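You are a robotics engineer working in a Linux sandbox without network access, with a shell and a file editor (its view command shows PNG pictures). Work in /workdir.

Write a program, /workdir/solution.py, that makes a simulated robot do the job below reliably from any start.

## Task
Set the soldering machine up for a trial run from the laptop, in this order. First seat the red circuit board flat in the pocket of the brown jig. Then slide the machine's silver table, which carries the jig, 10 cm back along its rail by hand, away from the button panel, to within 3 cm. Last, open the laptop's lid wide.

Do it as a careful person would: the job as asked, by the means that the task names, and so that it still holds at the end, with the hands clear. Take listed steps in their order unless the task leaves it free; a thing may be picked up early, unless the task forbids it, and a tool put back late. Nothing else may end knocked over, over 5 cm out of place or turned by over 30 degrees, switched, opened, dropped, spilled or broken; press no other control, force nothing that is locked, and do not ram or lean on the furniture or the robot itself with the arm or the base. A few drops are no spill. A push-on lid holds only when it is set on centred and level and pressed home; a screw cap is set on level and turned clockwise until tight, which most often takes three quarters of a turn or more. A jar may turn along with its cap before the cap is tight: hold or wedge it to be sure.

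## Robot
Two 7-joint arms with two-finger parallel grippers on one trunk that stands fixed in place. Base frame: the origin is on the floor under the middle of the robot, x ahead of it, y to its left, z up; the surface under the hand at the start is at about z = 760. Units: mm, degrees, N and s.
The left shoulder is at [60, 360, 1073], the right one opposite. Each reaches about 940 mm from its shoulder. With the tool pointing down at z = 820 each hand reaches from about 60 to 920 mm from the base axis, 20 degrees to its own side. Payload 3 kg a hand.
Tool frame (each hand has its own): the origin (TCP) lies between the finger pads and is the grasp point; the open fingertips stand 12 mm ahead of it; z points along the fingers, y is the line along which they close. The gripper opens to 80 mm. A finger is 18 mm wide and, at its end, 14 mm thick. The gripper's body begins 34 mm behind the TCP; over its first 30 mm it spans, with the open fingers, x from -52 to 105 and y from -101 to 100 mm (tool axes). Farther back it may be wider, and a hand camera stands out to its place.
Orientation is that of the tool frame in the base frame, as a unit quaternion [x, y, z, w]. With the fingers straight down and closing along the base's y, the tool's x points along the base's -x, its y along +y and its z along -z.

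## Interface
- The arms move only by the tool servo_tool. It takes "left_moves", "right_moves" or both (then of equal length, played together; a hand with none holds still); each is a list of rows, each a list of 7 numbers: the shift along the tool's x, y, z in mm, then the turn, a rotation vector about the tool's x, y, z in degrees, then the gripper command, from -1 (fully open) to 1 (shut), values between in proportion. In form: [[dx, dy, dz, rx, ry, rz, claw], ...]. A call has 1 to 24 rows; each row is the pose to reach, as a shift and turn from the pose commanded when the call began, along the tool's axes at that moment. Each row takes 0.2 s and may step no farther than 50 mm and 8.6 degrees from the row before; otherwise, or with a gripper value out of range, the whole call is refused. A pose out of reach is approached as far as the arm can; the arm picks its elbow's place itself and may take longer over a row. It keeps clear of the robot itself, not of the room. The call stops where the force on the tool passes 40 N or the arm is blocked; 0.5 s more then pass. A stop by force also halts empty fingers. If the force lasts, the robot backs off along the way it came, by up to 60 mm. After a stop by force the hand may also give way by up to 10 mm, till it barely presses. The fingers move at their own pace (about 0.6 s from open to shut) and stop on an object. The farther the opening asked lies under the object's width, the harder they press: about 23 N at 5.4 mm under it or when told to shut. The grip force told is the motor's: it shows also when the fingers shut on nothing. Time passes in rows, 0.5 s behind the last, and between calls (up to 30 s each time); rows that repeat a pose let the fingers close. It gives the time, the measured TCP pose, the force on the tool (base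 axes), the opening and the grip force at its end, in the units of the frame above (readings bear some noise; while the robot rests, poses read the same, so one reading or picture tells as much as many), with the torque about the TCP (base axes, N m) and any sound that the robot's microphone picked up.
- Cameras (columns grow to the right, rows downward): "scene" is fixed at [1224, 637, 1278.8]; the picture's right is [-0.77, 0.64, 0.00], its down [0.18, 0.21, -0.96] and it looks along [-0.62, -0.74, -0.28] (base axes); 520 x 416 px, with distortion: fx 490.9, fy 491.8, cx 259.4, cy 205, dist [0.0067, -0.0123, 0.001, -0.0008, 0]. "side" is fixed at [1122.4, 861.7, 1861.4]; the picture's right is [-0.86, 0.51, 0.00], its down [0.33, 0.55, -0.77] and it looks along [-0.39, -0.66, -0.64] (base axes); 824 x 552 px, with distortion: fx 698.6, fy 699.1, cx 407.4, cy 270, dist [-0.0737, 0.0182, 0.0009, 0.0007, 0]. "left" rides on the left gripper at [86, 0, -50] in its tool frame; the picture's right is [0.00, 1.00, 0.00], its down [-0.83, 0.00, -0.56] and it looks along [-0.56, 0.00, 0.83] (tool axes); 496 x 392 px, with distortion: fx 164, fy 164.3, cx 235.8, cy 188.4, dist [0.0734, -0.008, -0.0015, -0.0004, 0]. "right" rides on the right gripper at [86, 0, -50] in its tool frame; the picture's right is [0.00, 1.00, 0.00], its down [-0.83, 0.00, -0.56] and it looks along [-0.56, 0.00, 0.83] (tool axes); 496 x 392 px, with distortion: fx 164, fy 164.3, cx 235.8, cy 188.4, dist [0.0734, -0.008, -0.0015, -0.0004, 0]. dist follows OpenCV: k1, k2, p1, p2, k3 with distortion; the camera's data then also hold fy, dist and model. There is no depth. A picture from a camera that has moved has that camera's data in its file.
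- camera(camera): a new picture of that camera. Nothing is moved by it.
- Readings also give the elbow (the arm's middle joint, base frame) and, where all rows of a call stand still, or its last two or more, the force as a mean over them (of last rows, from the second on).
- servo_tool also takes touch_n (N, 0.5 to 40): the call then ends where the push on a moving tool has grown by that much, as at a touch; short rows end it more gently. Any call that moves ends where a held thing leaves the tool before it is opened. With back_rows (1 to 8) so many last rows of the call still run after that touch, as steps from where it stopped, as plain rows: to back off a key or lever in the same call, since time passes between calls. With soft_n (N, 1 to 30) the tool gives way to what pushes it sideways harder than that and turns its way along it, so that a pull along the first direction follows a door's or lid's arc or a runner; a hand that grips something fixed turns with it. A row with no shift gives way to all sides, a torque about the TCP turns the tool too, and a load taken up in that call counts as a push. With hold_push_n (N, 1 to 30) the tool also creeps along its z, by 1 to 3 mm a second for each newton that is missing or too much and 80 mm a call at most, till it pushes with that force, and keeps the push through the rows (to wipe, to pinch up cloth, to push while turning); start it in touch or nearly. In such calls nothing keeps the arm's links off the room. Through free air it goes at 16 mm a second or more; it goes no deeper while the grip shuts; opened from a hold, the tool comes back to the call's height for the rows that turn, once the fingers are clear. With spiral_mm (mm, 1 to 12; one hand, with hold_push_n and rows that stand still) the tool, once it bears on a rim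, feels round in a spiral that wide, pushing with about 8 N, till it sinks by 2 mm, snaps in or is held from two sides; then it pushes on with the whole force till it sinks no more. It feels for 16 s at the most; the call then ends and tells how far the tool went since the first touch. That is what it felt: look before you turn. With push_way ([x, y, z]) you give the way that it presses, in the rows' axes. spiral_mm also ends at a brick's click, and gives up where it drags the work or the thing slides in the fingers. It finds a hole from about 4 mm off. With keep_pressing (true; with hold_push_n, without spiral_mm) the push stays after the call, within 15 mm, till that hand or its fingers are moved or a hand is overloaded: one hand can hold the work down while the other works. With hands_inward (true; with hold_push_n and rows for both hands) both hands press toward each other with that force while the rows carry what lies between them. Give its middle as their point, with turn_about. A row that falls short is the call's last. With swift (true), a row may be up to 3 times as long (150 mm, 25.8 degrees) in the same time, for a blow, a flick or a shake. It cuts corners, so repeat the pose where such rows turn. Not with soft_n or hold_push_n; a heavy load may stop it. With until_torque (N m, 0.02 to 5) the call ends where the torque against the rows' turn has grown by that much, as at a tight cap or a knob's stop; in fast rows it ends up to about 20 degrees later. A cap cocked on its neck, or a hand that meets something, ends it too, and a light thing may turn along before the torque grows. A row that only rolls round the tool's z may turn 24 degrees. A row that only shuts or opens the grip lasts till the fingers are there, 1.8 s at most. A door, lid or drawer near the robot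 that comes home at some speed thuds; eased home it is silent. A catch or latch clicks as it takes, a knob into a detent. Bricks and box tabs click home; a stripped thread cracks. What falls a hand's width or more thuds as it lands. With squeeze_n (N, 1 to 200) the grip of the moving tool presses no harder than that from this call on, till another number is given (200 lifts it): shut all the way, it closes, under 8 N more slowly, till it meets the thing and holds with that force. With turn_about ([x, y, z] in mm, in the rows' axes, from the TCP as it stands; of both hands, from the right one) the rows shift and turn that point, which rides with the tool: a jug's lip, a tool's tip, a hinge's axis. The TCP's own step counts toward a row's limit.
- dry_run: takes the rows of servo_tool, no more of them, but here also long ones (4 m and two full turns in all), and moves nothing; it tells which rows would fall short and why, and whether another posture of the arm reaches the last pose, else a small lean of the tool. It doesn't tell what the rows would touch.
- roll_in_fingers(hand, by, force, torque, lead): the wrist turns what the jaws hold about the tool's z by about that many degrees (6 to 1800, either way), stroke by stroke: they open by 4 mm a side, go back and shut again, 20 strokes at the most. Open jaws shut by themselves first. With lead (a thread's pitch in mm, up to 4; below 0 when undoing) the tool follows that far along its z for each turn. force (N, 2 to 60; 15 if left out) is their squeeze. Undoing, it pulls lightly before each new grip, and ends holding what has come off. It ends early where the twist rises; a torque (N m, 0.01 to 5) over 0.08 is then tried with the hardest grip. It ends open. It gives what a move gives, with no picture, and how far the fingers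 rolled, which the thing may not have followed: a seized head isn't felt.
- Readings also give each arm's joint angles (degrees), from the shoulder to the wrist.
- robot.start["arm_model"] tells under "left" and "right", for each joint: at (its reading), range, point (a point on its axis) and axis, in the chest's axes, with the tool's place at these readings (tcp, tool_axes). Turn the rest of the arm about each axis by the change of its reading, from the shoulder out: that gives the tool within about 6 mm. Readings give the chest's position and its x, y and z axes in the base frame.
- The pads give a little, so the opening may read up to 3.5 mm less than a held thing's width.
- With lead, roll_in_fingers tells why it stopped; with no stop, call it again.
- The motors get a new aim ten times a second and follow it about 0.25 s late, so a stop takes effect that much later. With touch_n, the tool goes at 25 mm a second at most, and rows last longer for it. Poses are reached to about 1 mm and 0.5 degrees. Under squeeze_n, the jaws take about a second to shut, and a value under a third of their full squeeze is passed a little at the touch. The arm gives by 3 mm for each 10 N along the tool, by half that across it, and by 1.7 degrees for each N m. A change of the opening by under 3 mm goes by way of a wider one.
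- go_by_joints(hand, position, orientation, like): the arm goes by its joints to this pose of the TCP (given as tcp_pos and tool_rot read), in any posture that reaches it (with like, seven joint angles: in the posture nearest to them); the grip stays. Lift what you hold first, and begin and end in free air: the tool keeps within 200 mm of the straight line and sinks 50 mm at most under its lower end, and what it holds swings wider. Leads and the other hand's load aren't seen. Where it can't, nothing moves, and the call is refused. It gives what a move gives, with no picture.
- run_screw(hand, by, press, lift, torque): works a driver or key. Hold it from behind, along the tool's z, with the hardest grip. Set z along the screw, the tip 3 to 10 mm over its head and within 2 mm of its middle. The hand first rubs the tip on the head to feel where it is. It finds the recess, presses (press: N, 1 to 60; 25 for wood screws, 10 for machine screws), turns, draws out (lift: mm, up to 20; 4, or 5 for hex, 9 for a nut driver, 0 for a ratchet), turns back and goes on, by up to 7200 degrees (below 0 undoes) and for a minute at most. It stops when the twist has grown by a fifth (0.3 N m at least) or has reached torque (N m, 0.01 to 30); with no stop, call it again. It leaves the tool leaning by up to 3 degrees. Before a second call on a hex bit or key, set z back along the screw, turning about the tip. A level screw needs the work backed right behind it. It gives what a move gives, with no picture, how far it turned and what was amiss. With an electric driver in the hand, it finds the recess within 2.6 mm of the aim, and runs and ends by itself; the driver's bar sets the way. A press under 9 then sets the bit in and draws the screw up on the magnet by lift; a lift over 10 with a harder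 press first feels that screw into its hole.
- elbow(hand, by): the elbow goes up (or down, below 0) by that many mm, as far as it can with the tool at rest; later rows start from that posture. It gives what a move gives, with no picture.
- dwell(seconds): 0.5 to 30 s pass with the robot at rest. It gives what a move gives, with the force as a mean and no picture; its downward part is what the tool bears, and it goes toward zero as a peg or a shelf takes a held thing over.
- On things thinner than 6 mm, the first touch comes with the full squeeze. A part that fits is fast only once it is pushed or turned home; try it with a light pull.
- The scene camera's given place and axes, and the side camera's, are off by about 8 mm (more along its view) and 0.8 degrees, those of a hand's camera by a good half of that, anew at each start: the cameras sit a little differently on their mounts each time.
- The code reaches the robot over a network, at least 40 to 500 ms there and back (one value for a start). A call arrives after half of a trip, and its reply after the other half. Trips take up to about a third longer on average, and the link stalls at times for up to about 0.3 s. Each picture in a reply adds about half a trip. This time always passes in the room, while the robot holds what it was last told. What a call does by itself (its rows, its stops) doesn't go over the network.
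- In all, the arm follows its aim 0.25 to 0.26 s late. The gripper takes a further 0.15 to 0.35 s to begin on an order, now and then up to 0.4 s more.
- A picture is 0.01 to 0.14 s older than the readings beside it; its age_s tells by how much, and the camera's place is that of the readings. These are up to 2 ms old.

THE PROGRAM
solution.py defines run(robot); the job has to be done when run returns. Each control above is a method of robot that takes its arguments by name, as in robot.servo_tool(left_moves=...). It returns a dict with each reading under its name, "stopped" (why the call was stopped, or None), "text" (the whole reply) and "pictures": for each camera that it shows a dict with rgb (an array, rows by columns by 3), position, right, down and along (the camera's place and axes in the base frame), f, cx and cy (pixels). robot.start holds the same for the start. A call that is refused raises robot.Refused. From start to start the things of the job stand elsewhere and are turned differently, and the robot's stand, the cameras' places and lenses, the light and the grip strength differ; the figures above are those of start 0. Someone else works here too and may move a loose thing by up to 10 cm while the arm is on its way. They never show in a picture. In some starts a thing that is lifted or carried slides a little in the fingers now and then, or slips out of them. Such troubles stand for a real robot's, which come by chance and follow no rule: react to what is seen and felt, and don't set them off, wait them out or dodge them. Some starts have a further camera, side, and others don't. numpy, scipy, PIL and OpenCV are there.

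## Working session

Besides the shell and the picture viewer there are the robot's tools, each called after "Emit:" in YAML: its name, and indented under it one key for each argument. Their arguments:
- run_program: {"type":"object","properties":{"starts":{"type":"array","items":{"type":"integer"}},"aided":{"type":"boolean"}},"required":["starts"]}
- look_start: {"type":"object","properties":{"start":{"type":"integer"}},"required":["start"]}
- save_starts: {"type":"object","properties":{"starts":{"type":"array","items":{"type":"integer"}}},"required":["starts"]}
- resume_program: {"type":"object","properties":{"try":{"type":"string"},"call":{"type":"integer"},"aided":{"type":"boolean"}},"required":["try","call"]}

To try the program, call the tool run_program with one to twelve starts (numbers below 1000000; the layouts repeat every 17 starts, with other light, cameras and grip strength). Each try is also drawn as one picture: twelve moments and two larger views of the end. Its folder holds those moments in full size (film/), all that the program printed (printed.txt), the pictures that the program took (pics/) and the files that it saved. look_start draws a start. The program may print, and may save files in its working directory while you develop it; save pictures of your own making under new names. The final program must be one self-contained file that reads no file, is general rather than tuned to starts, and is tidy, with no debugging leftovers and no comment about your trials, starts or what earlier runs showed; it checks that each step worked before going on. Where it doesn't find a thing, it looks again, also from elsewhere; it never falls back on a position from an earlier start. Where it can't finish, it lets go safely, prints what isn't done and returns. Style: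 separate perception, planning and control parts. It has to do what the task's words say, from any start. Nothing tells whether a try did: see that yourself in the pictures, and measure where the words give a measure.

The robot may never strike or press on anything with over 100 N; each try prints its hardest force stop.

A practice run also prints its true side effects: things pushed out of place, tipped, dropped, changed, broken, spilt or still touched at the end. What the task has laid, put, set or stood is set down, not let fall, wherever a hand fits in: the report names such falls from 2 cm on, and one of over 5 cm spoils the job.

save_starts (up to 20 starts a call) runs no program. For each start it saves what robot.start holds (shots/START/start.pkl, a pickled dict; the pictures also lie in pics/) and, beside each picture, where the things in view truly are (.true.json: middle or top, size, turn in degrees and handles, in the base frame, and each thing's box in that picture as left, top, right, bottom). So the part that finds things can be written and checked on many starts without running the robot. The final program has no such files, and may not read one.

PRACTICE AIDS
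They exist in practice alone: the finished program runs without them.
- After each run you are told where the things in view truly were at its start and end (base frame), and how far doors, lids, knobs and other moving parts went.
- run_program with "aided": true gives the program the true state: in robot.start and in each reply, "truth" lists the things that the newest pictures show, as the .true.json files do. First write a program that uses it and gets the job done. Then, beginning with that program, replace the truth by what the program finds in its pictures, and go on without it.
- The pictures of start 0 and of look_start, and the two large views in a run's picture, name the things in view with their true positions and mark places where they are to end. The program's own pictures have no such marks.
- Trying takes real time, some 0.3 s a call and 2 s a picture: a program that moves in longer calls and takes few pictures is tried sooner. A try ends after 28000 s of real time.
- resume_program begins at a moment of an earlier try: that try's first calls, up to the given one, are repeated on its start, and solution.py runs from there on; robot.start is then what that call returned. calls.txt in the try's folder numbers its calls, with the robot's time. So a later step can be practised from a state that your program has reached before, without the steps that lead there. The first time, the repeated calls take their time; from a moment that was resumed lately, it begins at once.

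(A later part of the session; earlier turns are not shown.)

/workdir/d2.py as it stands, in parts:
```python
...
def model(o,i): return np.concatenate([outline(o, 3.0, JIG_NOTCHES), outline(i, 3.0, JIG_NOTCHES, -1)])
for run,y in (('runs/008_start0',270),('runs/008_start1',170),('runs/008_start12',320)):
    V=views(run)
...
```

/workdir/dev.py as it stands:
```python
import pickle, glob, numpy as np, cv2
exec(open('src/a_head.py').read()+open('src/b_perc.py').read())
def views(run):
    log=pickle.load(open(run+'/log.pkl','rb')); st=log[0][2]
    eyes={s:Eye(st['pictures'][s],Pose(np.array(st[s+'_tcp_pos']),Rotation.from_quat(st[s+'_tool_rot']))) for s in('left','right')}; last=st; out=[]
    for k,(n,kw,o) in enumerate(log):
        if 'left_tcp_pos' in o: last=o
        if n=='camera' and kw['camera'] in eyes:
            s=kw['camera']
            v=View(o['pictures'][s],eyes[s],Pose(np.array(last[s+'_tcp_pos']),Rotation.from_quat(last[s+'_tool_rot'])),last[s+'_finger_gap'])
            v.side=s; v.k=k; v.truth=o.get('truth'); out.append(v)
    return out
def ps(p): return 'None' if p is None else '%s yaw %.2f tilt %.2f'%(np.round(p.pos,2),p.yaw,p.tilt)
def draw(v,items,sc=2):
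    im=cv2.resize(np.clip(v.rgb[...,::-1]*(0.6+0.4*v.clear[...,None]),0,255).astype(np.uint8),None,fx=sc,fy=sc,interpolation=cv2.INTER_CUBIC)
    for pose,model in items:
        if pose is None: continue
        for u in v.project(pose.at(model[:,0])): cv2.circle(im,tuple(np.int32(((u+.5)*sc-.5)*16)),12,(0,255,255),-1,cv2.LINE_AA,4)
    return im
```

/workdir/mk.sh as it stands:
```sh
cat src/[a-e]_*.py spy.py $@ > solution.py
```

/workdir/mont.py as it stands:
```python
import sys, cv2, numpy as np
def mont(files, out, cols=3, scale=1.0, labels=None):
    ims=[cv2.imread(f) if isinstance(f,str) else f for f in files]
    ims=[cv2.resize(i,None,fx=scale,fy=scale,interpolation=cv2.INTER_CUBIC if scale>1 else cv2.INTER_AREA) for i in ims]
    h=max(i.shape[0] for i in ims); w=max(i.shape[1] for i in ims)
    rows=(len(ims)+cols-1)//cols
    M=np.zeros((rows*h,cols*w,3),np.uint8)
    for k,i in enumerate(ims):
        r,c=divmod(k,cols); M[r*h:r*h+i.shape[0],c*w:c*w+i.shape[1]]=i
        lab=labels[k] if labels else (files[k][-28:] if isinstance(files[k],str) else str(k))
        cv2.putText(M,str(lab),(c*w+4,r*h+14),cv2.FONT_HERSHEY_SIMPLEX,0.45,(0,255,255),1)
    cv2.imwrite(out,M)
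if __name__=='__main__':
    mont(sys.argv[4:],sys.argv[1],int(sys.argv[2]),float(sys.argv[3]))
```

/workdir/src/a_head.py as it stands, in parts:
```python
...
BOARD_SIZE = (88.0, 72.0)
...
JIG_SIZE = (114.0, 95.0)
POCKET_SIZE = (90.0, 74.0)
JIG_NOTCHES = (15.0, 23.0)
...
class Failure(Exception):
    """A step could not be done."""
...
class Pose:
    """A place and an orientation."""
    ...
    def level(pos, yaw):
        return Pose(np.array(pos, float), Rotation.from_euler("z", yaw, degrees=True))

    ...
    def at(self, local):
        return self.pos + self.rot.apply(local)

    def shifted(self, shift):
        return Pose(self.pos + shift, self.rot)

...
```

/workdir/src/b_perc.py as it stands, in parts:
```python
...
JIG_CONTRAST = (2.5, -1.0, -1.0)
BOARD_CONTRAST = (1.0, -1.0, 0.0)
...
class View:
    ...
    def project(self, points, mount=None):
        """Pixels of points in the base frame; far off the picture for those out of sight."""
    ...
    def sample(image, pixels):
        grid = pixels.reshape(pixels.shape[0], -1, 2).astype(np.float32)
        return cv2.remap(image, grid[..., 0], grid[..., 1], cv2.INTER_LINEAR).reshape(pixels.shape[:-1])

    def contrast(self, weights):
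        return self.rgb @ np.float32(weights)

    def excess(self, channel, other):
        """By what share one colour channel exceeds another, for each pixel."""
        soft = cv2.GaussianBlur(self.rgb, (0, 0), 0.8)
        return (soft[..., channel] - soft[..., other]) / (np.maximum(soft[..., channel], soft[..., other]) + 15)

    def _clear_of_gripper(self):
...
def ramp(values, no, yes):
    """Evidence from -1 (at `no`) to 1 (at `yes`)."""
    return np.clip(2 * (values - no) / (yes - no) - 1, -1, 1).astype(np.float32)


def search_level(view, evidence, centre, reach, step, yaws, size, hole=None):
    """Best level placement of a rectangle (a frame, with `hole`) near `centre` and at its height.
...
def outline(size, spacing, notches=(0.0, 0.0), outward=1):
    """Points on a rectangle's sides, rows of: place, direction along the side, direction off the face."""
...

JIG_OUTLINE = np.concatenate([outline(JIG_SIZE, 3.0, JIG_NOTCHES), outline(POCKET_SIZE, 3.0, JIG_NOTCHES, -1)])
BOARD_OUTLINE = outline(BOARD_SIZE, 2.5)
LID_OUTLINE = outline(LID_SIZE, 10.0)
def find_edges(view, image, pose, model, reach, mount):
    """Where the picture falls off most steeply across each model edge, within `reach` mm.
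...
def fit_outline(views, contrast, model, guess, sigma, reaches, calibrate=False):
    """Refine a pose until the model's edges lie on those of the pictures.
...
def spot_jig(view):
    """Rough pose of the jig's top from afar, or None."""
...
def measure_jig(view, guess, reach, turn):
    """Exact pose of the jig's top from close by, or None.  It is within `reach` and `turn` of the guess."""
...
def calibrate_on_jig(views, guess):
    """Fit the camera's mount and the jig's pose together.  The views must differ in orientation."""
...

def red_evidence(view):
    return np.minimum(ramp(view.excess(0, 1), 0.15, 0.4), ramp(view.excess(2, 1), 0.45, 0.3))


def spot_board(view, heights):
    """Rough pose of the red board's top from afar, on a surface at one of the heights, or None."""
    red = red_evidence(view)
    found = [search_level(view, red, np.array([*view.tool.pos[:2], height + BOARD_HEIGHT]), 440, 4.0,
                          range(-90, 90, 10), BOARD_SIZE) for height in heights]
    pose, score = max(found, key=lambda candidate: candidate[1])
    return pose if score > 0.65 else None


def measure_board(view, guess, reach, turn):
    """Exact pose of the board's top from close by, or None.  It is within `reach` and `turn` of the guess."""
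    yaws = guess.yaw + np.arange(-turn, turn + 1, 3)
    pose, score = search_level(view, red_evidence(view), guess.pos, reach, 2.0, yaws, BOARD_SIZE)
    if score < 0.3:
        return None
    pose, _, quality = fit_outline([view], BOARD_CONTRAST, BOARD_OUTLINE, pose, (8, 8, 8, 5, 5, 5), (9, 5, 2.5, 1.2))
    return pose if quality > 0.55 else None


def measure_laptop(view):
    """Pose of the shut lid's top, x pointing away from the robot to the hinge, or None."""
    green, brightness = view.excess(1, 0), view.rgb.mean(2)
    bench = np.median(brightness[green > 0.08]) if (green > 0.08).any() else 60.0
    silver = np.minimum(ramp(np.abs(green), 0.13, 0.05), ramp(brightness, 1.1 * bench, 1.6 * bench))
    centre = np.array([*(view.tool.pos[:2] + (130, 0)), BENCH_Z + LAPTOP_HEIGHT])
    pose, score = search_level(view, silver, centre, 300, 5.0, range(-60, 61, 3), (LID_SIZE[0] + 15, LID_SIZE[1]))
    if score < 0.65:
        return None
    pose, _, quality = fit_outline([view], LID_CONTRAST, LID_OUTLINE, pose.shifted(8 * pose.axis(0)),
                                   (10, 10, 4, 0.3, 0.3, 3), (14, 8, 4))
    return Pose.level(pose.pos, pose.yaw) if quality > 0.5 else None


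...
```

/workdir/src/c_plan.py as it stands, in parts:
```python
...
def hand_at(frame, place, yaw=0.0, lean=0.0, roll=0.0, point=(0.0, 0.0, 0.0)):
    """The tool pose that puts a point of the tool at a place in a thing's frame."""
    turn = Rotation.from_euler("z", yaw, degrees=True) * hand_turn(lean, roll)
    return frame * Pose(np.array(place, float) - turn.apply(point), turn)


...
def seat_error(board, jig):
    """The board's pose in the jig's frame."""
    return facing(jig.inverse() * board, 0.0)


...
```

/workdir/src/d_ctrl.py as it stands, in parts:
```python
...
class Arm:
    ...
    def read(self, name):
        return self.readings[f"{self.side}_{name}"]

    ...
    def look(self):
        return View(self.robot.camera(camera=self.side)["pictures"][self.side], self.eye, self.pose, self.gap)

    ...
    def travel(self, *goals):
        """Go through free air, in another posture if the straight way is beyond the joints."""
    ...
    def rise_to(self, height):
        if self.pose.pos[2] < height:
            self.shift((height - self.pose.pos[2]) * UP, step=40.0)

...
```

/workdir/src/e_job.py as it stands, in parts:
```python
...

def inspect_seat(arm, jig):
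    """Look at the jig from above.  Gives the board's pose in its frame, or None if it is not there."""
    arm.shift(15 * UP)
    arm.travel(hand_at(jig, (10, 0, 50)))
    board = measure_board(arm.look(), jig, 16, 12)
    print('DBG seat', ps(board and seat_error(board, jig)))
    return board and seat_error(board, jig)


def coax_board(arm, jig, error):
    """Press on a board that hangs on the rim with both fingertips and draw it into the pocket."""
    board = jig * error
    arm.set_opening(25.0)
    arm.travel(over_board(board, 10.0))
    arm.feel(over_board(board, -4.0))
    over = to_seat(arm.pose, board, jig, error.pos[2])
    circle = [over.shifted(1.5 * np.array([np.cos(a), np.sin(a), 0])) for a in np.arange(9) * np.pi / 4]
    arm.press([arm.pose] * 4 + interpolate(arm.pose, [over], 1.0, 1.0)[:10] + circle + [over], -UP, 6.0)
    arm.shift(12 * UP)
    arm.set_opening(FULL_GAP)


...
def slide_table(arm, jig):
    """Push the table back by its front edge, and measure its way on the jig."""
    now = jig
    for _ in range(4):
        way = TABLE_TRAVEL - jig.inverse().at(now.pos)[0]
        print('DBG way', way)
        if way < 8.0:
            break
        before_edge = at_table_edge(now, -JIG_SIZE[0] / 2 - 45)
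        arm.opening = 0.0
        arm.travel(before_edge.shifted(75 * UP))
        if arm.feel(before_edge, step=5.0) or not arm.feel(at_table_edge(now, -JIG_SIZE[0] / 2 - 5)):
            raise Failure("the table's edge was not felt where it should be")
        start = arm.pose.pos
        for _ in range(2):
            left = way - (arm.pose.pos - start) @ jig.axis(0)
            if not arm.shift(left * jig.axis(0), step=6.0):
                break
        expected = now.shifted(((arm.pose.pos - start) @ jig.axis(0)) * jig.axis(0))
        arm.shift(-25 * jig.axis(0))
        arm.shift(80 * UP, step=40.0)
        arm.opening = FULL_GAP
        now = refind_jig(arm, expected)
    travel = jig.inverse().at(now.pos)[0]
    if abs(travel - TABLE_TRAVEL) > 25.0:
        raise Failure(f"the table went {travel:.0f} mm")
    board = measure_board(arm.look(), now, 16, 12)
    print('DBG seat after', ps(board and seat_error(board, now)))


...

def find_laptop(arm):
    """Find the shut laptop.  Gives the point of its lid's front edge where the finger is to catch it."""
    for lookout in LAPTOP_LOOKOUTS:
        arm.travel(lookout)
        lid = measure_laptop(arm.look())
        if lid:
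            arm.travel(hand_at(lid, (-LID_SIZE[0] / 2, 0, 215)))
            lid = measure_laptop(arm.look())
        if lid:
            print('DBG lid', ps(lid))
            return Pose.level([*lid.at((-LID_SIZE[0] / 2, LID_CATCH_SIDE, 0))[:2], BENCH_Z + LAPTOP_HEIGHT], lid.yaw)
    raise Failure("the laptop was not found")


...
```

```bash
cd /workdir && sed -i 's/^POCKET_SIZE = .*/POCKET_SIZE = (91.3, 75.4)/' src/a_head.py && cat >> dev.py <<'E'
def calib(run):
    V=views(run); j=measure_jig(V[1],spot_jig(V[0]),35,14)
    j=calibrate_on_jig(V[1:6],j)
    for v in V: v.clear=v._clear_of_gripper()
    return V,j
def edges_im(v,contrast,p,model,box,sc=3,raw=False,reach=1.2):
    pts,found,n,ins=find_edges(v,v.contrast(contrast),p,model,reach,v.eye.mount)
    miss=((v.project(p.at(pts))-found)*n).sum(1)
    c=v.contrast(contrast); im=np.clip(v.rgb[...,::-1],0,255).astype(np.uint8) if raw else cv2.cvtColor(np.clip(c*1.6+30,0,255).astype(np.uint8),cv2.COLOR_GRAY2BGR)
    im=cv2.resize(im,None,fx=sc,fy=sc,interpolation=cv2.INTER_CUBIC)
    for u in v.project(p.at(model[:,0])): cv2.circle(im,tuple(np.int32(((u+.5)*sc-.5)*16)),10,(255,255,0),-1,cv2.LINE_AA,4)
    for u,mm in zip(found,miss): cv2.circle(im,tuple(np.int32(((u+.5)*sc-.5)*16)),20,(0,255,0) if abs(mm)<1 else (0,0,255),-1,cv2.LINE_AA,4)
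    x0,y0,x1,y1=box
    return im[y0*sc:y1*sc,x0*sc:x1*sc]
E
cat > d3.py <<'E'
from dev import *
from mont import mont
for r in (0,1,12):
    V,j=calib(f'runs/008_start{r}'); print(ps(j),V[0].eye.mount.round(2))
V,j=calib('runs/008_start0')
print([v.k for v in V[:14]])
v=V[12]; exp=v.tool*Pose.level((1.1,.14,4.67),180)*Pose(np.zeros(3),Rotation.from_euler('x',180,degrees=True))
print(ps(exp))
pose,score=search_level(v,red_evidence(v),exp.pos,20,2.0,exp.yaw+np.arange(-6,7,3),BOARD_SIZE); print(ps(pose),score)
p,_,q=fit_outline([v], BOARD_CONTRAST, BOARD_OUTLINE, pose, (8, 8, 8, 5, 5, 5), (9, 5, 2.5, 1.2)); print(ps(p),q)
box=(130,170,350,320)
ims=[edges_im(v,BOARD_CONTRAST,p,BOARD_OUTLINE,box),edges_im(v,BOARD_CONTRAST,p,BOARD_OUTLINE,box,raw=True)]
V,j=calib('runs/008_start12')
L=[v for v in V if v.side=='left']; v=L[-1]
j2=measure_jig(v,j.shifted([100,0,0]),25,2); print(ps(j2))
p=measure_board(v,j2,16,12); print(ps(p))
box=(130,90,350,240)
ims+=[edges_im(v,BOARD_CONTRAST,p,BOARD_OUTLINE,box),edges_im(v,BOARD_CONTRAST,p,BOARD_OUTLINE,box,raw=True)]
mont(ims,'v/a.png',2,1)
E
python3 d3.py
```

```text
[780.77 269.7  970.5 ] yaw -0.03 tilt 0.00 [-0.01 -0.28  0.53 -1.87 -1.63  3.23]
[780.25 169.91 972.34] yaw -0.08 tilt 0.00 [-0.18  0.39  0.05  1.73  0.44 -1.64]
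[779.88 320.12 971.16] yaw 0.29 tilt 0.00 [-0.04  0.25  0.23  0.64  3.58 -6.45]
[3, 5, 7, 9, 11, 13, 16, 18, 20, 23, 27, 30, 35, 41]
[ 778.9   270.32 1014.83] yaw 0.34 tilt 0.11
[ 758.9   272.32 1014.83] yaw 6.34 tilt 0.00 0.42475977540016174
[ 762.47  273.01 1015.45] yaw -0.07 tilt 5.97 0.33707865168539325
[880.55 320.33 970.4 ] yaw 0.24 tilt 0.00
[879.45 319.93 972.19] yaw -0.32 tilt 1.35
```

View /workdir/v/a.png

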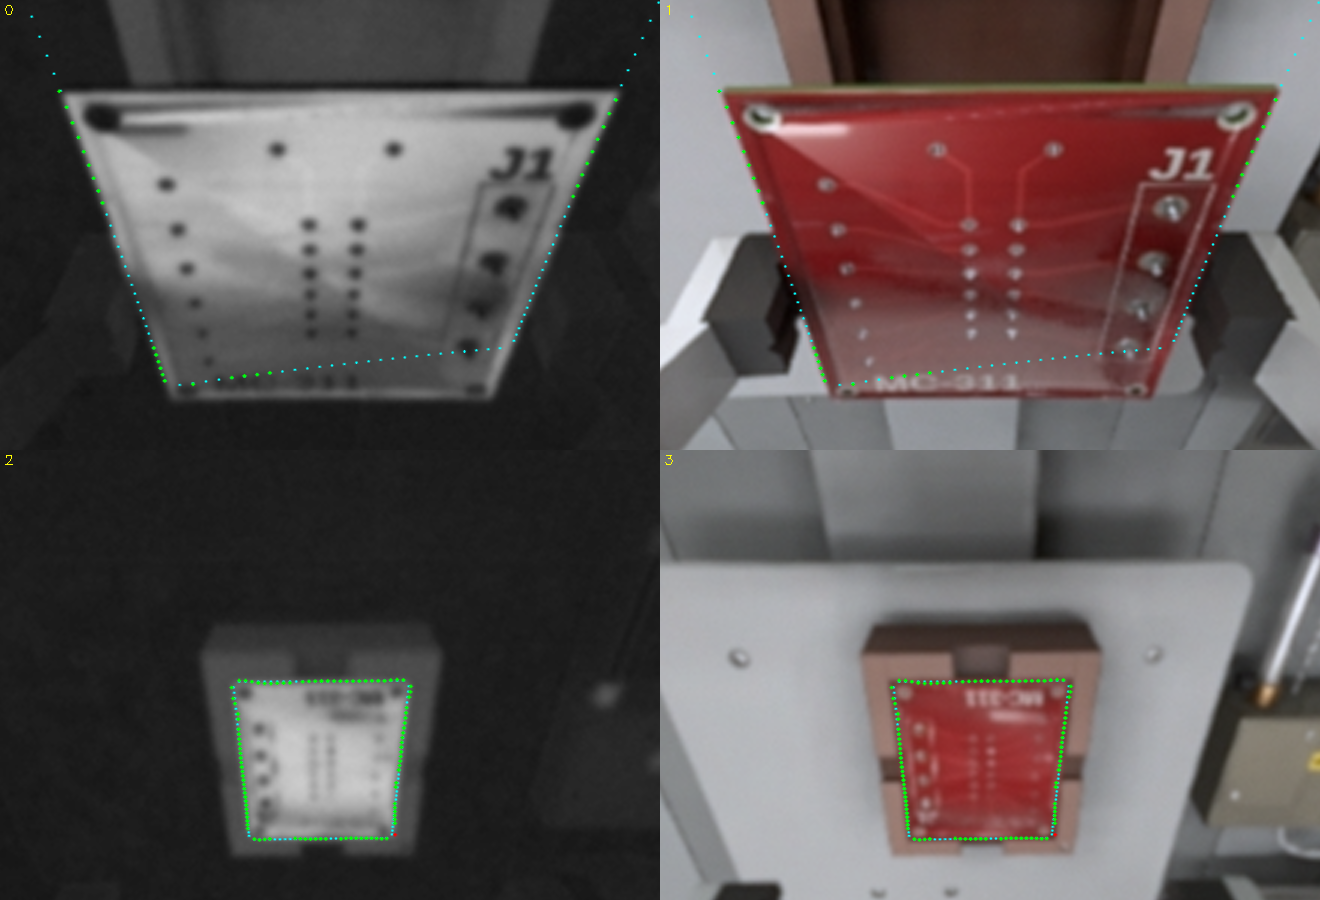

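```bash
cd /workdir && python3 - <<'E'
import re
p='src/b_perc.py'; s=open(p).read()
s=s.replace('''JIG_OUTLINE = np.concatenate([outline(JIG_SIZE, 3.0, JIG_NOTCHES), outline(POCKET_SIZE, 3.0, JIG_NOTCHES, -1)])
''','''JIG_OUTSIDE = outline(JIG_SIZE, 3.0, JIG_NOTCHES)
JIG_OUTLINE = np.concatenate([JIG_OUTSIDE, outline(POCKET_SIZE, 3.0, JIG_NOTCHES, -1)])
''')
a=s.index('def red_evidence'); b=s.index('def spot_board')
s=s[:a]+'''def red_evidence(view):
    """Red by its hue, and by its strength as well: shaded brown has nearly the hue of glossy red."""
    hue = np.minimum(ramp(view.excess(0, 1), 0.15, 0.4), ramp(view.excess(2, 1), 0.45, 0.3))
    strength = cv2.GaussianBlur(view.contrast(BOARD_CONTRAST), (0, 0), 0.8)
    vivid = strength[(view.excess(0, 1) > 0.5) & (view.clear > 0)]
    full = np.percentile(vivid, 70) if len(vivid) > 100 else 100.0
    return np.minimum(hue, ramp(strength, 0.15 * full, 0.65 * full))


'''+s[b:]
a=s.index('def measure_board'); b=s.index('def measure_laptop')
s=s[:a]+'''def measure_board(view, guess, reach, turn):
    """Exact pose of the board's top from close by, or None.  It is within `reach` and `turn` of the guess."""
    yaws = guess.yaw + np.arange(-turn, turn + 1, 3)
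    found, _ = search_level(view, red_evidence(view), guess.pos, reach, 2.0, yaws, BOARD_SIZE)
    fits = [fit_outline([view], BOARD_CONTRAST, BOARD_OUTLINE, start, (8, 8, 8, 5, 5, 5), (9, 5, 2.5, 1.2))
            for start in (guess, found)]
    pose, _, quality = max(fits, key=lambda fit: fit[2])
    face = np.concatenate([share * BOARD_OUTLINE[:, 0] for share in (0.3, 0.6, 0.9)])
    redness = np.percentile(view.sample(view.excess(0, 1), view.project(pose.at(face))), 75)
    print('DBG   fit', [round(f[2], 2) for f in fits], round(float(redness), 2))
    return pose if quality > 0.55 and redness > 0.45 else None


def remeasure_jig(view, guess):
    """Pose of the jig's top by its outer edges alone, from a guess that is good to a few mm, or None."""
    pose, _, quality = fit_outline([view], JIG_CONTRAST, JIG_OUTSIDE, guess, (3, 3, 2, 0.3, 0.3, 1), (4, 2.5, 1.2))
    print('DBG   jigfit', round(quality, 2), ps(pose))
    return pose if quality > 0.6 else None


'''+s[b:]
open(p,'w').write(s)

p='src/e_job.py'; s=open(p).read()
a=s.index('def inspect_seat'); b=s.index('def coax_board')
s=s[:a]+'''def inspect_seat(arm, jig):
    """Look at the jig from above.  Gives the board's pose in its frame, or None if it is not there."""
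    arm.rise_to(jig.pos[2] + 35)
    arm.travel(hand_at(jig, (10, 0, 50)))
    view = arm.look()
    board = measure_board(view, jig, 16, 12)
    jig = remeasure_jig(view, jig) or jig
    print('DBG seat', ps(board and seat_error(board, jig)))
    return board and seat_error(board, jig)


'''+s[b:]
a=s.index('    board = measure_board(arm.look(), now, 16, 12)'); b=s.index('def find_laptop')
s=s[:a]+'''    inspect_seat(arm, now)


def refind_jig(arm, expected):
    """The jig's pose after a push, found by way of the board in it."""
    for place, reach in (((-5, 0, 60), 25), ((-50, 0, 130), 120)):
        arm.travel(hand_at(expected, place))
        view = arm.look()
        board = measure_board(view, expected, reach, 3)
        jig = board and remeasure_jig(view, Pose.level([*board.pos[:2], expected.pos[2]], expected.yaw))
        if jig:
            return Pose.level([*jig.pos[:2], expected.pos[2]], expected.yaw)
    raise Failure("the jig was not found again after the push")


'''+s[b:]
open(p,'w').write(s)
E
sh mk.sh; cat > d4.py <<'E'
from dev import *
V,j=calib('runs/008_start0')
v=V[12]; exp=v.tool*Pose.level((1.1,.14,4.67),180)*Pose(np.zeros(3),Rotation.from_euler('x',180,degrees=True))
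print(ps(measure_board(v,exp.shifted([12,0,0]),20,6)))
print(ps(measure_board(V[5],j,16,12)))
print(ps(spot_board(V[6],[760])))
E
python3 d4.py
```

```text
DBG   fit [0.5, 0.98] 0.58
[ 778.7   270.47 1014.98] yaw -0.06 tilt 0.17
DBG   fit [0.0, 0.43] 0.26
None
[267.3  24.2 772. ] yaw -20.00 tilt 0.00
```

Emit:
run_program:
  starts: [0,1,2,3,4,5,6,7]
  aided: true

```text
start 0: the program ran to its end; ended at 160 s after 84 calls; force stops 0; side effects: none; picture: runs/009_start0/film.png
truly, at the start (base frame, mm): circuit board middle [265.0, 26.0, 766.0], turned 71.0 degrees; jig pocket top [780.0, 270.0, 960.0], turned -90.0 degrees; sliding table middle [854.0, 250.0, 929.0], slid to -0.0 (shut 0.0, open 380.0); laptop lid middle [802.0, -265.0, 791.0], turned to -0.0 degrees (shut 0.0, open 135.0); board jig middle [780.0, 270.0, 956.0], turned -90.0 degrees; blue in button middle [695.0, 237.0, 844.0], slid to -0.0 (shut 0.0, open 3.0); yellow reset button middle [695.0, 211.0, 812.0], slid to -0.0 (shut 0.0, open 3.0); white out button middle [695.0, 237.0, 812.0], slid to -0.0 (shut 0.0, open 3.0); table power switch middle [695.0, 27.0, 816.0], turned to 12.0 degrees (shut -12.0, open 12.0); red emergency stop middle [681.0, -2.0, 822.0], slid to 0.0 (shut 0.0, open 6.0); circuit board middle [535.0, 214.0, 769.0], turned -91.0 degrees; blue board tray middle [535.0, 122.0, 766.0], turned -90.0 degrees
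truly, at the end (base frame, mm): circuit board middle [881.0, 270.0, 966.0], turned 90.0 degrees; jig pocket top [881.0, 269.0, 960.0], turned -90.0 degrees; sliding table middle [954.0, 250.0, 929.0], slid to 100.8 (shut 0.0, open 380.0); laptop lid middle [962.0, -324.0, 873.0], turned to 127.2 degrees (shut 0.0, open 135.0); laptop middle [804.0, -265.0, 772.0], turned -110.0 degrees; enter key middle [789.0, -392.0, 785.0], slid to -0.0 (shut 0.0, open 2.0); usb lead middle [730.0, -76.0, 768.0]; usb plug middle [850.0, -98.0, 772.0], turned 160.0 degrees; rubber stamp middle [515.0, -300.0, 794.0], turned -85.0 degrees; barrel plug middle [809.0, -451.0, 773.0], turned -20.0 degrees; job card middle [530.0, -160.0, 761.0], turned -93.0 degrees; pen middle [550.0, 370.0, 765.0], turned -8.0 degrees; ink pad middle [535.0, -405.0, 766.0], turned -88.0 degrees; circuit board middle [535.0, 214.0, 769.0], turned -91.0 degrees; circuit board middle [540.0, 490.0, 769.0], turned -90.0 degrees; blue board tray middle [535.0, 122.0, 766.0], turned -90.0 degrees
truly, parts that move: sliding table slides from 0 (shut) to 380 (open) mm: -0 at the start, -0 to 100.8 on the way, 100.8 at the end; laptop lid turns from 0 (shut) to 135 (open) degrees: -0 at the start, -0 to 127.2 on the way, 127.2 at the end; blue in button slides from 0 (shut) to 3 (open) mm: -0 at the start, -0 to -0 on the way, -0 at the end; yellow reset button slides from 0 (shut) to 3 (open) mm: -0 at the start, -0 to -0 on the way, -0 at the end; white out button slides from 0 (shut) to 3 (open) mm: -0 at the start, -0 to -0 on the way, -0 at the end; table power switch turns from -12 (shut) to 12 (open) degrees: 12 at the start, 12 to 12 on the way, 12 at the end; red emergency stop slides from 0 (shut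) to 6 (open) mm: 0 at the start, 0 to 0 on the way, 0 at the end; tester lid turns from 0 (shut) to 105 (open) degrees: -0 at the start, -0 to -0 on the way, -0 at the end

start 1: the program ran to its end; ended at 175 s after 128 calls; force stops 0; side effects: none; picture: runs/009_start1/film.png
truly, at the start (base frame, mm): circuit board middle [371.0, 11.0, 766.0], turned -168.0 degrees; jig pocket top [780.0, 170.0, 960.0], turned -90.0 degrees; sliding table middle [853.0, 150.0, 929.0], slid to -0.0 (shut 0.0, open 380.0); laptop lid middle [802.0, -365.0, 791.0], turned to -0.0 degrees (shut 0.0, open 135.0); board jig middle [780.0, 170.0, 956.0], turned -90.0 degrees; blue in button middle [694.0, 137.0, 844.0], slid to -0.0 (shut 0.0, open 3.0); green cycle button middle [694.0, 112.0, 844.0], slid to -0.0 (shut 0.0, open 3.0); soldering station switch middle [689.0, 513.0, 964.0], turned to -12.0 degrees (shut -12.0, open 12.0); circuit board middle [484.0, 142.0, 769.0], turned -91.0 degrees
truly, at the end (base frame, mm): circuit board middle [880.0, 170.0, 966.0], turned -90.0 degrees; jig pocket top [880.0, 170.0, 960.0], turned -90.0 degrees; sliding table middle [954.0, 150.0, 929.0], slid to 100.2 (shut 0.0, open 380.0); laptop lid middle [963.0, -424.0, 873.0], turned to 127.5 degrees (shut 0.0, open 135.0); laptop middle [804.0, -365.0, 772.0], turned -110.0 degrees; enter key middle [789.0, -492.0, 785.0], slid to -0.0 (shut 0.0, open 2.0); usb lead middle [730.0, -176.0, 768.0]; usb plug middle [850.0, -197.0, 772.0], turned 160.0 degrees; red emergency stop middle [681.0, -102.0, 822.0], slid to 0.0 (shut 0.0, open 6.0); barrel plug middle [809.0, -551.0, 773.0], turned -20.0 degrees; rubber stamp middle [515.0, -400.0, 794.0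], turned -85.0 degrees; job card middle [530.0, -260.0, 761.0], turned -93.0 degrees; circuit board middle [489.0, 418.0, 769.0], turned -90.0 degrees; ink pad middle [535.0, -505.0, 766.0], turned -88.0 degrees; pen middle [550.0, 270.0, 765.0], turned -8.0 degrees; circuit board middle [489.0, 510.0, 769.0], turned -92.0 degrees
truly, parts that move: sliding table slides from 0 (shut) to 380 (open) mm: -0 at the start, -0 to 100.2 on the way, 100.2 at the end; laptop lid turns from 0 (shut) to 135 (open) degrees: -0 at the start, -0 to 127.5 on the way, 127.5 at the end; blue in button slides from 0 (shut) to 3 (open) mm: -0 at the start, -0 to -0 on the way, -0 at the end; green cycle button slides from 0 (shut) to 3 (open) mm: -0 at the start, -0 to -0 on the way, -0 at the end; soldering station switch turns from -12 (shut) to 12 (open) degrees: -12 at the start, -12 to -12 on the way, -12 at the end; tester lid turns from 0 (shut) to 105 (open) degrees: -0 at the start, -0 to -0 on the way, -0 at the end; white out button slides from 0 (shut) to 3 (open) mm: -0 at the start, -0 to -0 on the way, -0 at the end; yellow reset button slides from 0 (shut) to 3 (open) mm: -0 at the start, -0 to -0 on the way, -0 at the end

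start 2: the program ran to its end; ended at 169 s after 101 calls; force stops 0; side effects: none; picture: runs/009_start2/film.png
truly, at the start (base frame, mm): circuit board middle [294.0, 24.0, 766.0], turned 165.0 degrees; jig pocket top [780.0, 170.0, 960.0], turned -90.0 degrees; sliding table middle [853.0, 150.0, 929.0], slid to -0.0 (shut 0.0, open 380.0); laptop lid middle [802.0, -365.0, 791.0], turned to -0.0 degrees (shut 0.0, open 135.0); board jig middle [780.0, 170.0, 956.0], turned -90.0 degrees; green cycle button middle [694.0, 112.0, 844.0], slid to -0.0 (shut 0.0, open 3.0); rubber stamp middle [515.0, -400.0, 794.0], turned -85.0 degrees; blue in button middle [694.0, 137.0, 844.0], slid to -0.0 (shut 0.0, open 3.0)
truly, at the end (base frame, mm): circuit board middle [294.0, 24.0, 766.0], turned 165.0 degrees; jig pocket top [780.0, 170.0, 960.0], turned -90.0 degrees; sliding table middle [853.0, 150.0, 929.0], slid to -0.0 (shut 0.0, open 380.0); laptop lid middle [802.0, -365.0, 791.0], turned to -0.0 degrees (shut 0.0, open 135.0); blue board tray middle [535.0, 1.0, 766.0], turned -90.0 degrees; circuit board middle [535.0, 93.0, 769.0], turned -91.0 degrees; pen middle [550.0, 270.0, 765.0], turned -8.0 degrees; job card middle [530.0, -260.0, 761.0], turned -93.0 degrees; green cycle button middle [694.0, 112.0, 844.0], slid to -0.0 (shut 0.0, open 3.0); red emergency stop middle [681.0, -102.0, 822.0], slid to 0.0 (shut 0.0, open 6.0); blue in button middle [694.0, 137.0, 844.0], slid to -0.0 (shut 0.0, open 3.0); yellow reset button middle [694.0, 111.0, 812.0], slid to -0.0 (shut 0.0, open 3.0); table power switch middle [695.0, -73.0, 816.0], turned to 12.0 degrees (shut -12.0, open 12.0); tester lid middle [361.0, -560.0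, 843.0], turned to -0.0 degrees (shut 0.0, open 105.0); white out button middle [694.0, 137.0, 812.0], slid to -0.0 (shut 0.0, open 3.0)
truly, parts that move: sliding table slides from 0 (shut) to 380 (open) mm: -0 at the start, -0 to -0 on the way, -0 at the end; laptop lid turns from 0 (shut) to 135 (open) degrees: -0 at the start, -0 to -0 on the way, -0 at the end; green cycle button slides from 0 (shut) to 3 (open) mm: -0 at the start, -0 to -0 on the way, -0 at the end; blue in button slides from 0 (shut) to 3 (open) mm: -0 at the start, -0 to -0 on the way, -0 at the end; tester lid turns from 0 (shut) to 105 (open) degrees: -0 at the start, -0 to -0 on the way, -0 at the end; soldering station switch turns from -12 (shut) to 12 (open) degrees: -12 at the start, -12 to -12 on the way, -12 at the end; white out button slides from 0 (shut) to 3 (open) mm: -0 at the start, -0 to -0 on the way, -0 at the end; yellow reset button slides from 0 (shut) to 3 (open) mm: -0 at the start, -0 to -0 on the way, -0 at the end

start 3: the program ran to its end; ended at 149 s after 94 calls; force stops 0; side effects: none; picture: runs/009_start3/film.png
truly, at the start (base frame, mm): circuit board middle [385.0, 29.0, 766.0], turned -140.0 degrees; jig pocket top [780.0, 320.0, 960.0], turned -90.0 degrees; sliding table middle [854.0, 300.0, 929.0], slid to -0.0 (shut 0.0, open 380.0); laptop lid middle [802.0, -215.0, 791.0], turned to -0.0 degrees (shut 0.0, open 135.0); board jig middle [780.0, 320.0, 956.0], turned -90.0 degrees; blue in button middle [695.0, 287.0, 844.0], slid to -0.0 (shut 0.0, open 3.0); green cycle button middle [695.0, 262.0, 844.0], slid to -0.0 (shut 0.0, open 3.0); white out button middle [695.0, 287.0, 812.0], slid to -0.0 (shut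 0.0, open 3.0); yellow reset button middle [695.0, 261.0, 812.0], slid to -0.0 (shut 0.0, open 3.0); circuit board middle [535.0, 341.0, 769.0], turned -91.0 degrees; blue board tray middle [535.0, 249.0, 766.0], turned -90.0 degrees; pen middle [550.0, 420.0, 765.0], turned -8.0 degrees; soldering station switch middle [689.0, 663.0, 964.0], turned to -12.0 degrees (shut -12.0, open 12.0); table power switch middle [695.0, 77.0, 816.0], turned to 12.0 degrees (shut -12.0, open 12.0); red emergency stop middle [681.0, 48.0, 822.0], slid to 0.0 (shut 0.0, open 6.0)
truly, at the end (base frame, mm): circuit board middle [880.0, 317.0, 966.0], turned -90.0 degrees; jig pocket top [879.0, 317.0, 960.0], turned -90.0 degrees; sliding table middle [953.0, 300.0, 929.0], slid to 99.1 (shut 0.0, open 380.0); laptop lid middle [962.0, -274.0, 873.0], turned to 127.4 degrees (shut 0.0, open 135.0); laptop middle [804.0, -215.0, 772.0], turned -110.0 degrees; enter key middle [789.0, -342.0, 785.0], slid to -0.0 (shut 0.0, open 2.0); usb lead middle [730.0, -26.0, 768.0]; usb plug middle [850.0, -48.0, 772.0], turned 160.0 degrees; barrel plug middle [809.0, -401.0, 773.0], turned -20.0 degrees; rubber stamp middle [515.0, -250.0, 794.0], turned -85.0 degrees; job card middle [530.0, -110.0, 761.0], turned -93.0 degrees; circuit board middle [535.0, 341.0, 769.0], turned -91.0 degrees; ink pad middle [535.0, -355.0, 766.0], turned -88.0 degrees; blue board tray middle [535.0, 249.0, 766.0], turned -90.0 degrees; pen middle [550.0, 420.0, 765.0], turned -8.0 degrees; board jig middle [879.0, 317.0, 956.0], turned -90.0 degrees
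truly, parts that move: sliding table slides from 0 (shut) to 380 (open) mm: -0 at the start, -0 to 99.1 on the way, 99.1 at the end; laptop lid turns from 0 (shut) to 135 (open) degrees: -0 at the start, -0 to 127.4 on the way, 127.4 at the end; blue in button slides from 0 (shut) to 3 (open) mm: -0 at the start, -0 to -0 on the way, -0 at the end; green cycle button slides from 0 (shut) to 3 (open) mm: -0 at the start, -0 to -0 on the way, -0 at the end; white out button slides from 0 (shut) to 3 (open) mm: -0 at the start, -0 to -0 on the way, -0 at the end; yellow reset button slides from 0 (shut) to 3 (open) mm: -0 at the start, -0 to -0 on the way, -0 at the end; soldering station switch turns from -12 (shut) to 12 (open) degrees: -12 at the start, -12 to -12 on the way, -12 at the end; table power switch turns from -12 (shut) to 12 (open) degrees: 12 at the start, 12 to 12 on the way, 12 at the end

start 4: the program ran to its end; ended at 137 s after 84 calls; force stops 0; side effects: none; picture: runs/009_start4/film.png
truly, at the start (base frame, mm): circuit board middle [420.0, -52.0, 766.0], turned 176.0 degrees; jig pocket top [780.0, 320.0, 960.0], turned -90.0 degrees; sliding table middle [854.0, 300.0, 929.0], slid to -0.0 (shut 0.0, open 380.0); laptop lid middle [802.0, -215.0, 791.0], turned to -0.0 degrees (shut 0.0, open 135.0); board jig middle [780.0, 320.0, 956.0], turned -90.0 degrees; green cycle button middle [695.0, 262.0, 844.0], slid to -0.0 (shut 0.0, open 3.0); rubber stamp middle [515.0, -250.0, 794.0], turned -85.0 degrees; blue in button middle [695.0, 287.0, 844.0], slid to -0.0 (shut 0.0, open 3.0)
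truly, at the end (base frame, mm): circuit board middle [882.0, 319.0, 966.0], turned -90.0 degrees; jig pocket top [881.0, 319.0, 960.0], turned -90.0 degrees; sliding table middle [955.0, 300.0, 929.0], slid to 101.0 (shut 0.0, open 380.0); laptop lid middle [963.0, -274.0, 873.0], turned to 127.7 degrees (shut 0.0, open 135.0); laptop middle [804.0, -215.0, 772.0], turned -110.0 degrees; enter key middle [789.0, -342.0, 785.0], slid to -0.0 (shut 0.0, open 2.0); usb lead middle [730.0, -26.0, 768.0]; usb plug middle [850.0, -48.0, 772.0], turned 160.0 degrees; barrel plug middle [809.0, -401.0, 773.0], turned -20.0 degrees; rubber stamp middle [515.0, -250.0, 794.0], turned -85.0 degrees; job card middle [530.0, -110.0, 761.0], turned -93.0 degrees; ink pad middle [535.0, -355.0, 766.0], turned -88.0 degrees; circuit board middle [535.0, 228.0, 769.0], turned -91.0 degrees; pen middle [550.0, 420.0, 765.0], turned -8.0 degrees; circuit board middle [540.0, 504.0, 769.0], turned -90.0 degrees; blue board tray middle [535.0, 136.0, 766.0], turned -90.0 degrees
truly, parts that move: sliding table slides from 0 (shut) to 380 (open) mm: -0 at the start, -0 to 101 on the way, 101 at the end; laptop lid turns from 0 (shut) to 135 (open) degrees: -0 at the start, -0 to 127.7 on the way, 127.7 at the end; green cycle button slides from 0 (shut) to 3 (open) mm: -0 at the start, -0 to -0 on the way, -0 at the end; blue in button slides from 0 (shut) to 3 (open) mm: -0 at the start, -0 to -0 on the way, -0 at the end; tester lid turns from 0 (shut) to 105 (open) degrees: -0 at the start, -0 to -0 on the way, -0 at the end; test button slides from 0 (shut) to 3 (open) mm: -0 at the start, -0 to -0 on the way, -0 at the end; table power switch turns from -12 (shut) to 12 (open)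 degrees: 12 at the start, 12 to 12 on the way, 12 at the end; red emergency stop slides from 0 (shut) to 6 (open) mm: 0 at the start, 0 to 0 on the way, 0 at the end

start 5: the program ran to its end; ended at 165 s after 106 calls; force stops 0; side effects: none; picture: runs/009_start5/film.png
truly, at the start (base frame, mm): circuit board middle [291.0, -223.0, 766.0], turned -162.0 degrees; jig pocket top [780.0, 170.0, 960.0], turned -90.0 degrees; sliding table middle [853.0, 150.0, 929.0], slid to -0.0 (shut 0.0, open 380.0); laptop lid middle [802.0, -365.0, 791.0], turned to -0.0 degrees (shut 0.0, open 135.0); board jig middle [780.0, 170.0, 956.0], turned -90.0 degrees; green cycle button middle [694.0, 112.0, 844.0], slid to -0.0 (shut 0.0, open 3.0); blue in button middle [694.0, 137.0, 844.0], slid to -0.0 (shut 0.0, open 3.0); yellow reset button middle [694.0, 111.0, 812.0], slid to -0.0 (shut 0.0, open 3.0); table power switch middle [695.0, -73.0, 816.0], turned to 12.0 degrees (shut -12.0, open 12.0); circuit board middle [535.0, 77.0, 769.0], turned -91.0 degrees; red emergency stop middle [681.0, -102.0, 822.0], slid to 0.0 (shut 0.0, open 6.0); blue board tray middle [535.0, -15.0, 766.0], turned -90.0 degrees
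truly, at the end (base frame, mm): circuit board middle [881.0, 171.0, 966.0], turned -90.0 degrees; jig pocket top [881.0, 171.0, 960.0], turned -90.0 degrees; sliding table middle [953.0, 150.0, 929.0], slid to 100.0 (shut 0.0, open 380.0); laptop lid middle [962.0, -423.0, 873.0], turned to 126.9 degrees (shut 0.0, open 135.0); laptop middle [804.0, -365.0, 772.0], turned -110.0 degrees; enter key middle [789.0, -492.0, 785.0], slid to -0.0 (shut 0.0, open 2.0); usb lead middle [730.0, -176.0, 768.0]; usb plug middle [850.0, -197.0, 772.0], turned 160.0 degrees; barrel plug middle [809.0, -551.0, 773.0], turned -20.0 degrees; rubber stamp middle [515.0, -400.0, 794.0], turned -85.0 degrees; job card middle [530.0, -260.0, 761.0], turned -93.0 degrees; circuit board middle [540.0, 353.0, 769.0], turned -90.0 degrees; ink pad middle [535.0, -505.0, 766.0], turned -88.0 degrees; pen middle [550.0, 270.0, 765.0], turned -8.0 degrees; circuit board middle [540.0, 445.0, 769.0], turned -92.0 degrees; black board tray middle [540.0, 445.0, 766.0], turned -90.0 degrees
truly, parts that move: sliding table slides from 0 (shut) to 380 (open) mm: -0 at the start, -0 to 100 on the way, 100 at the end; laptop lid turns from 0 (shut) to 135 (open) degrees: -0 at the start, -0 to 126.9 on the way, 126.9 at the end; green cycle button slides from 0 (shut) to 3 (open) mm: -0 at the start, -0 to -0 on the way, -0 at the end; blue in button slides from 0 (shut) to 3 (open) mm: -0 at the start, -0 to -0 on the way, -0 at the end; yellow reset button slides from 0 (shut) to 3 (open) mm: -0 at the start, -0 to -0 on the way, -0 at the end; table power switch turns from -12 (shut) to 12 (open) degrees: 12 at the start, 12 to 12 on the way, 12 at the end; red emergency stop slides from 0 (shut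) to 6 (open) mm: 0 at the start, 0 to 0 on the way, 0 at the end; tester lid turns from 0 (shut) to 105 (open) degrees: -0 at the start, -0 to -0 on the way, -0 at the end

start 6: the program ran to its end; ended at 214 s after 116 calls; force stops 0; side effects: none; picture: runs/009_start6/film.png
truly, at the start (base frame, mm): circuit board middle [446.0, -65.0, 766.0], turned -102.0 degrees; jig pocket top [780.0, 220.0, 960.0], turned -90.0 degrees; sliding table middle [854.0, 200.0, 929.0], slid to -0.0 (shut 0.0, open 380.0); laptop lid middle [802.0, -315.0, 791.0], turned to -0.0 degrees (shut 0.0, open 135.0); board jig middle [780.0, 220.0, 956.0], turned -90.0 degrees; blue in button middle [695.0, 187.0, 844.0], slid to -0.0 (shut 0.0, open 3.0); green cycle button middle [695.0, 162.0, 844.0], slid to -0.0 (shut 0.0, open 3.0); rubber stamp middle [515.0, -350.0, 794.0], turned -85.0 degrees; white out button middle [695.0, 187.0, 812.0], slid to -0.0 (shut 0.0, open 3.0); yellow reset button middle [695.0, 161.0, 812.0], slid to -0.0 (shut 0.0, open 3.0); tester lid middle [360.0, -510.0, 843.0], turned to -0.0 degrees (shut 0.0, open 105.0); job card middle [530.0, -210.0, 761.0], turned -93.0 degrees; ink pad middle [535.0, -455.0, 766.0], turned -88.0 degrees; soldering station switch middle [689.0, 563.0, 964.0], turned to -12.0 degrees (shut -12.0, open 12.0)
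truly, at the end (base frame, mm): circuit board middle [880.0, 217.0, 966.0], turned -90.0 degrees; jig pocket top [880.0, 216.0, 960.0], turned -90.0 degrees; sliding table middle [954.0, 200.0, 929.0], slid to 100.1 (shut 0.0, open 380.0); laptop lid middle [962.0, -374.0, 873.0], turned to 127.2 degrees (shut 0.0, open 135.0); laptop middle [804.0, -315.0, 772.0], turned -110.0 degrees; enter key middle [789.0, -442.0, 785.0], slid to -0.0 (shut 0.0, open 2.0); usb lead middle [730.0, -126.0, 768.0]; usb plug middle [850.0, -148.0, 772.0], turned 160.0 degrees; red emergency stop middle [681.0, -52.0, 822.0], slid to 0.0 (shut 0.0, open 6.0); barrel plug middle [809.0, -501.0, 773.0], turned -20.0 degrees; rubber stamp middle [515.0, -350.0, 794.0], turned -85.0 degrees; job card middle [530.0, -210.0, 761.0], turned -93.0 degrees; pen middle [550.0, 320.0, 765.0], turned -8.0 degrees; circuit board middle [535.0, 243.0, 769.0], turned -91.0 degrees; ink pad middle [535.0, -455.0, 766.0], turned -88.0 degrees; circuit board middle [540.0, 519.0, 769.0], turned -90.0 degrees
truly, parts that move: sliding table slides from 0 (shut) to 380 (open) mm: -0 at the start, -0 to 100.1 on the way, 100.1 at the end; laptop lid turns from 0 (shut) to 135 (open) degrees: -0 at the start, -0 to 127.2 on the way, 127.2 at the end; blue in button slides from 0 (shut) to 3 (open) mm: -0 at the start, -0 to -0 on the way, -0 at the end; green cycle button slides from 0 (shut) to 3 (open) mm: -0 at the start, -0 to -0 on the way, -0 at the end; white out button slides from 0 (shut) to 3 (open) mm: -0 at the start, -0 to -0 on the way, -0 at the end; yellow reset button slides from 0 (shut) to 3 (open) mm: -0 at the start, -0 to -0 on the way, -0 at the end; tester lid turns from 0 (shut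) to 105 (open) degrees: -0 at the start, -0 to -0 on the way, -0 at the end; soldering station switch turns from -12 (shut) to 12 (open) degrees: -12 at the start, -12 to -12 on the way, -12 at the end

start 7: the program ran to its end; ended at 140 s after 94 calls; force stops 0; side effects: none; picture: runs/009_start7/film.png
truly, at the start (base frame, mm): circuit board middle [273.0, 86.0, 766.0], turned -102.0 degrees; jig pocket top [780.0, 170.0, 960.0], turned -90.0 degrees; sliding table middle [853.0, 150.0, 929.0], slid to -0.0 (shut 0.0, open 380.0); laptop lid middle [802.0, -365.0, 791.0], turned to -0.0 degrees (shut 0.0, open 135.0); board jig middle [780.0, 170.0, 956.0], turned -90.0 degrees
truly, at the end (base frame, mm): circuit board middle [881.0, 169.0, 966.0], turned -90.0 degrees; jig pocket top [881.0, 170.0, 960.0], turned -90.0 degrees; sliding table middle [954.0, 150.0, 929.0], slid to 100.6 (shut 0.0, open 380.0); laptop lid middle [963.0, -423.0, 873.0], turned to 127.3 degrees (shut 0.0, open 135.0); laptop middle [804.0, -365.0, 772.0], turned -110.0 degrees; enter key middle [789.0, -492.0, 785.0], slid to -0.0 (shut 0.0, open 2.0); usb lead middle [730.0, -176.0, 768.0]; usb plug middle [850.0, -197.0, 772.0], turned 160.0 degrees; rubber stamp middle [515.0, -400.0, 794.0], turned -85.0 degrees; barrel plug middle [809.0, -551.0, 773.0], turned -20.0 degrees; job card middle [530.0, -260.0, 761.0], turned -93.0 degrees; ink pad middle [535.0, -505.0, 766.0], turned -88.0 degrees; circuit board middle [429.0, 418.0, 769.0], turned -90.0 degrees; pen middle [550.0, 270.0, 765.0], turned -8.0 degrees; circuit board middle [429.0, 510.0, 769.0], turned -92.0 degrees; circuit board middle [424.0, 142.0, 769.0], turned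 -91.0 degrees
truly, parts that move: sliding table slides from 0 (shut) to 380 (open) mm: -0 at the start, -0 to 100.6 on the way, 100.6 at the end; laptop lid turns from 0 (shut) to 135 (open) degrees: -0 at the start, -0 to 127.3 on the way, 127.3 at the end; tester lid turns from 0 (shut) to 105 (open) degrees: -0 at the start, -0 to -0 on the way, -0 at the end; soldering station switch turns from -12 (shut) to 12 (open) degrees: -12 at the start, -12 to -12 on the way, -12 at the end; plus key slides from 0 (shut) to 2 (open) mm: -0 at the start, -0 to -0 on the way, -0 at the end; blue in button slides from 0 (shut) to 3 (open) mm: -0 at the start, -0 to -0 on the way, -0 at the end; green cycle button slides from 0 (shut) to 3 (open) mm: -0 at the start, -0 to -0 on the way, -0 at the end; table power switch turns from -12 (shut) to 12 (open) degrees: 12 at the start, 12 to 12 on the way, 12 at the end
```

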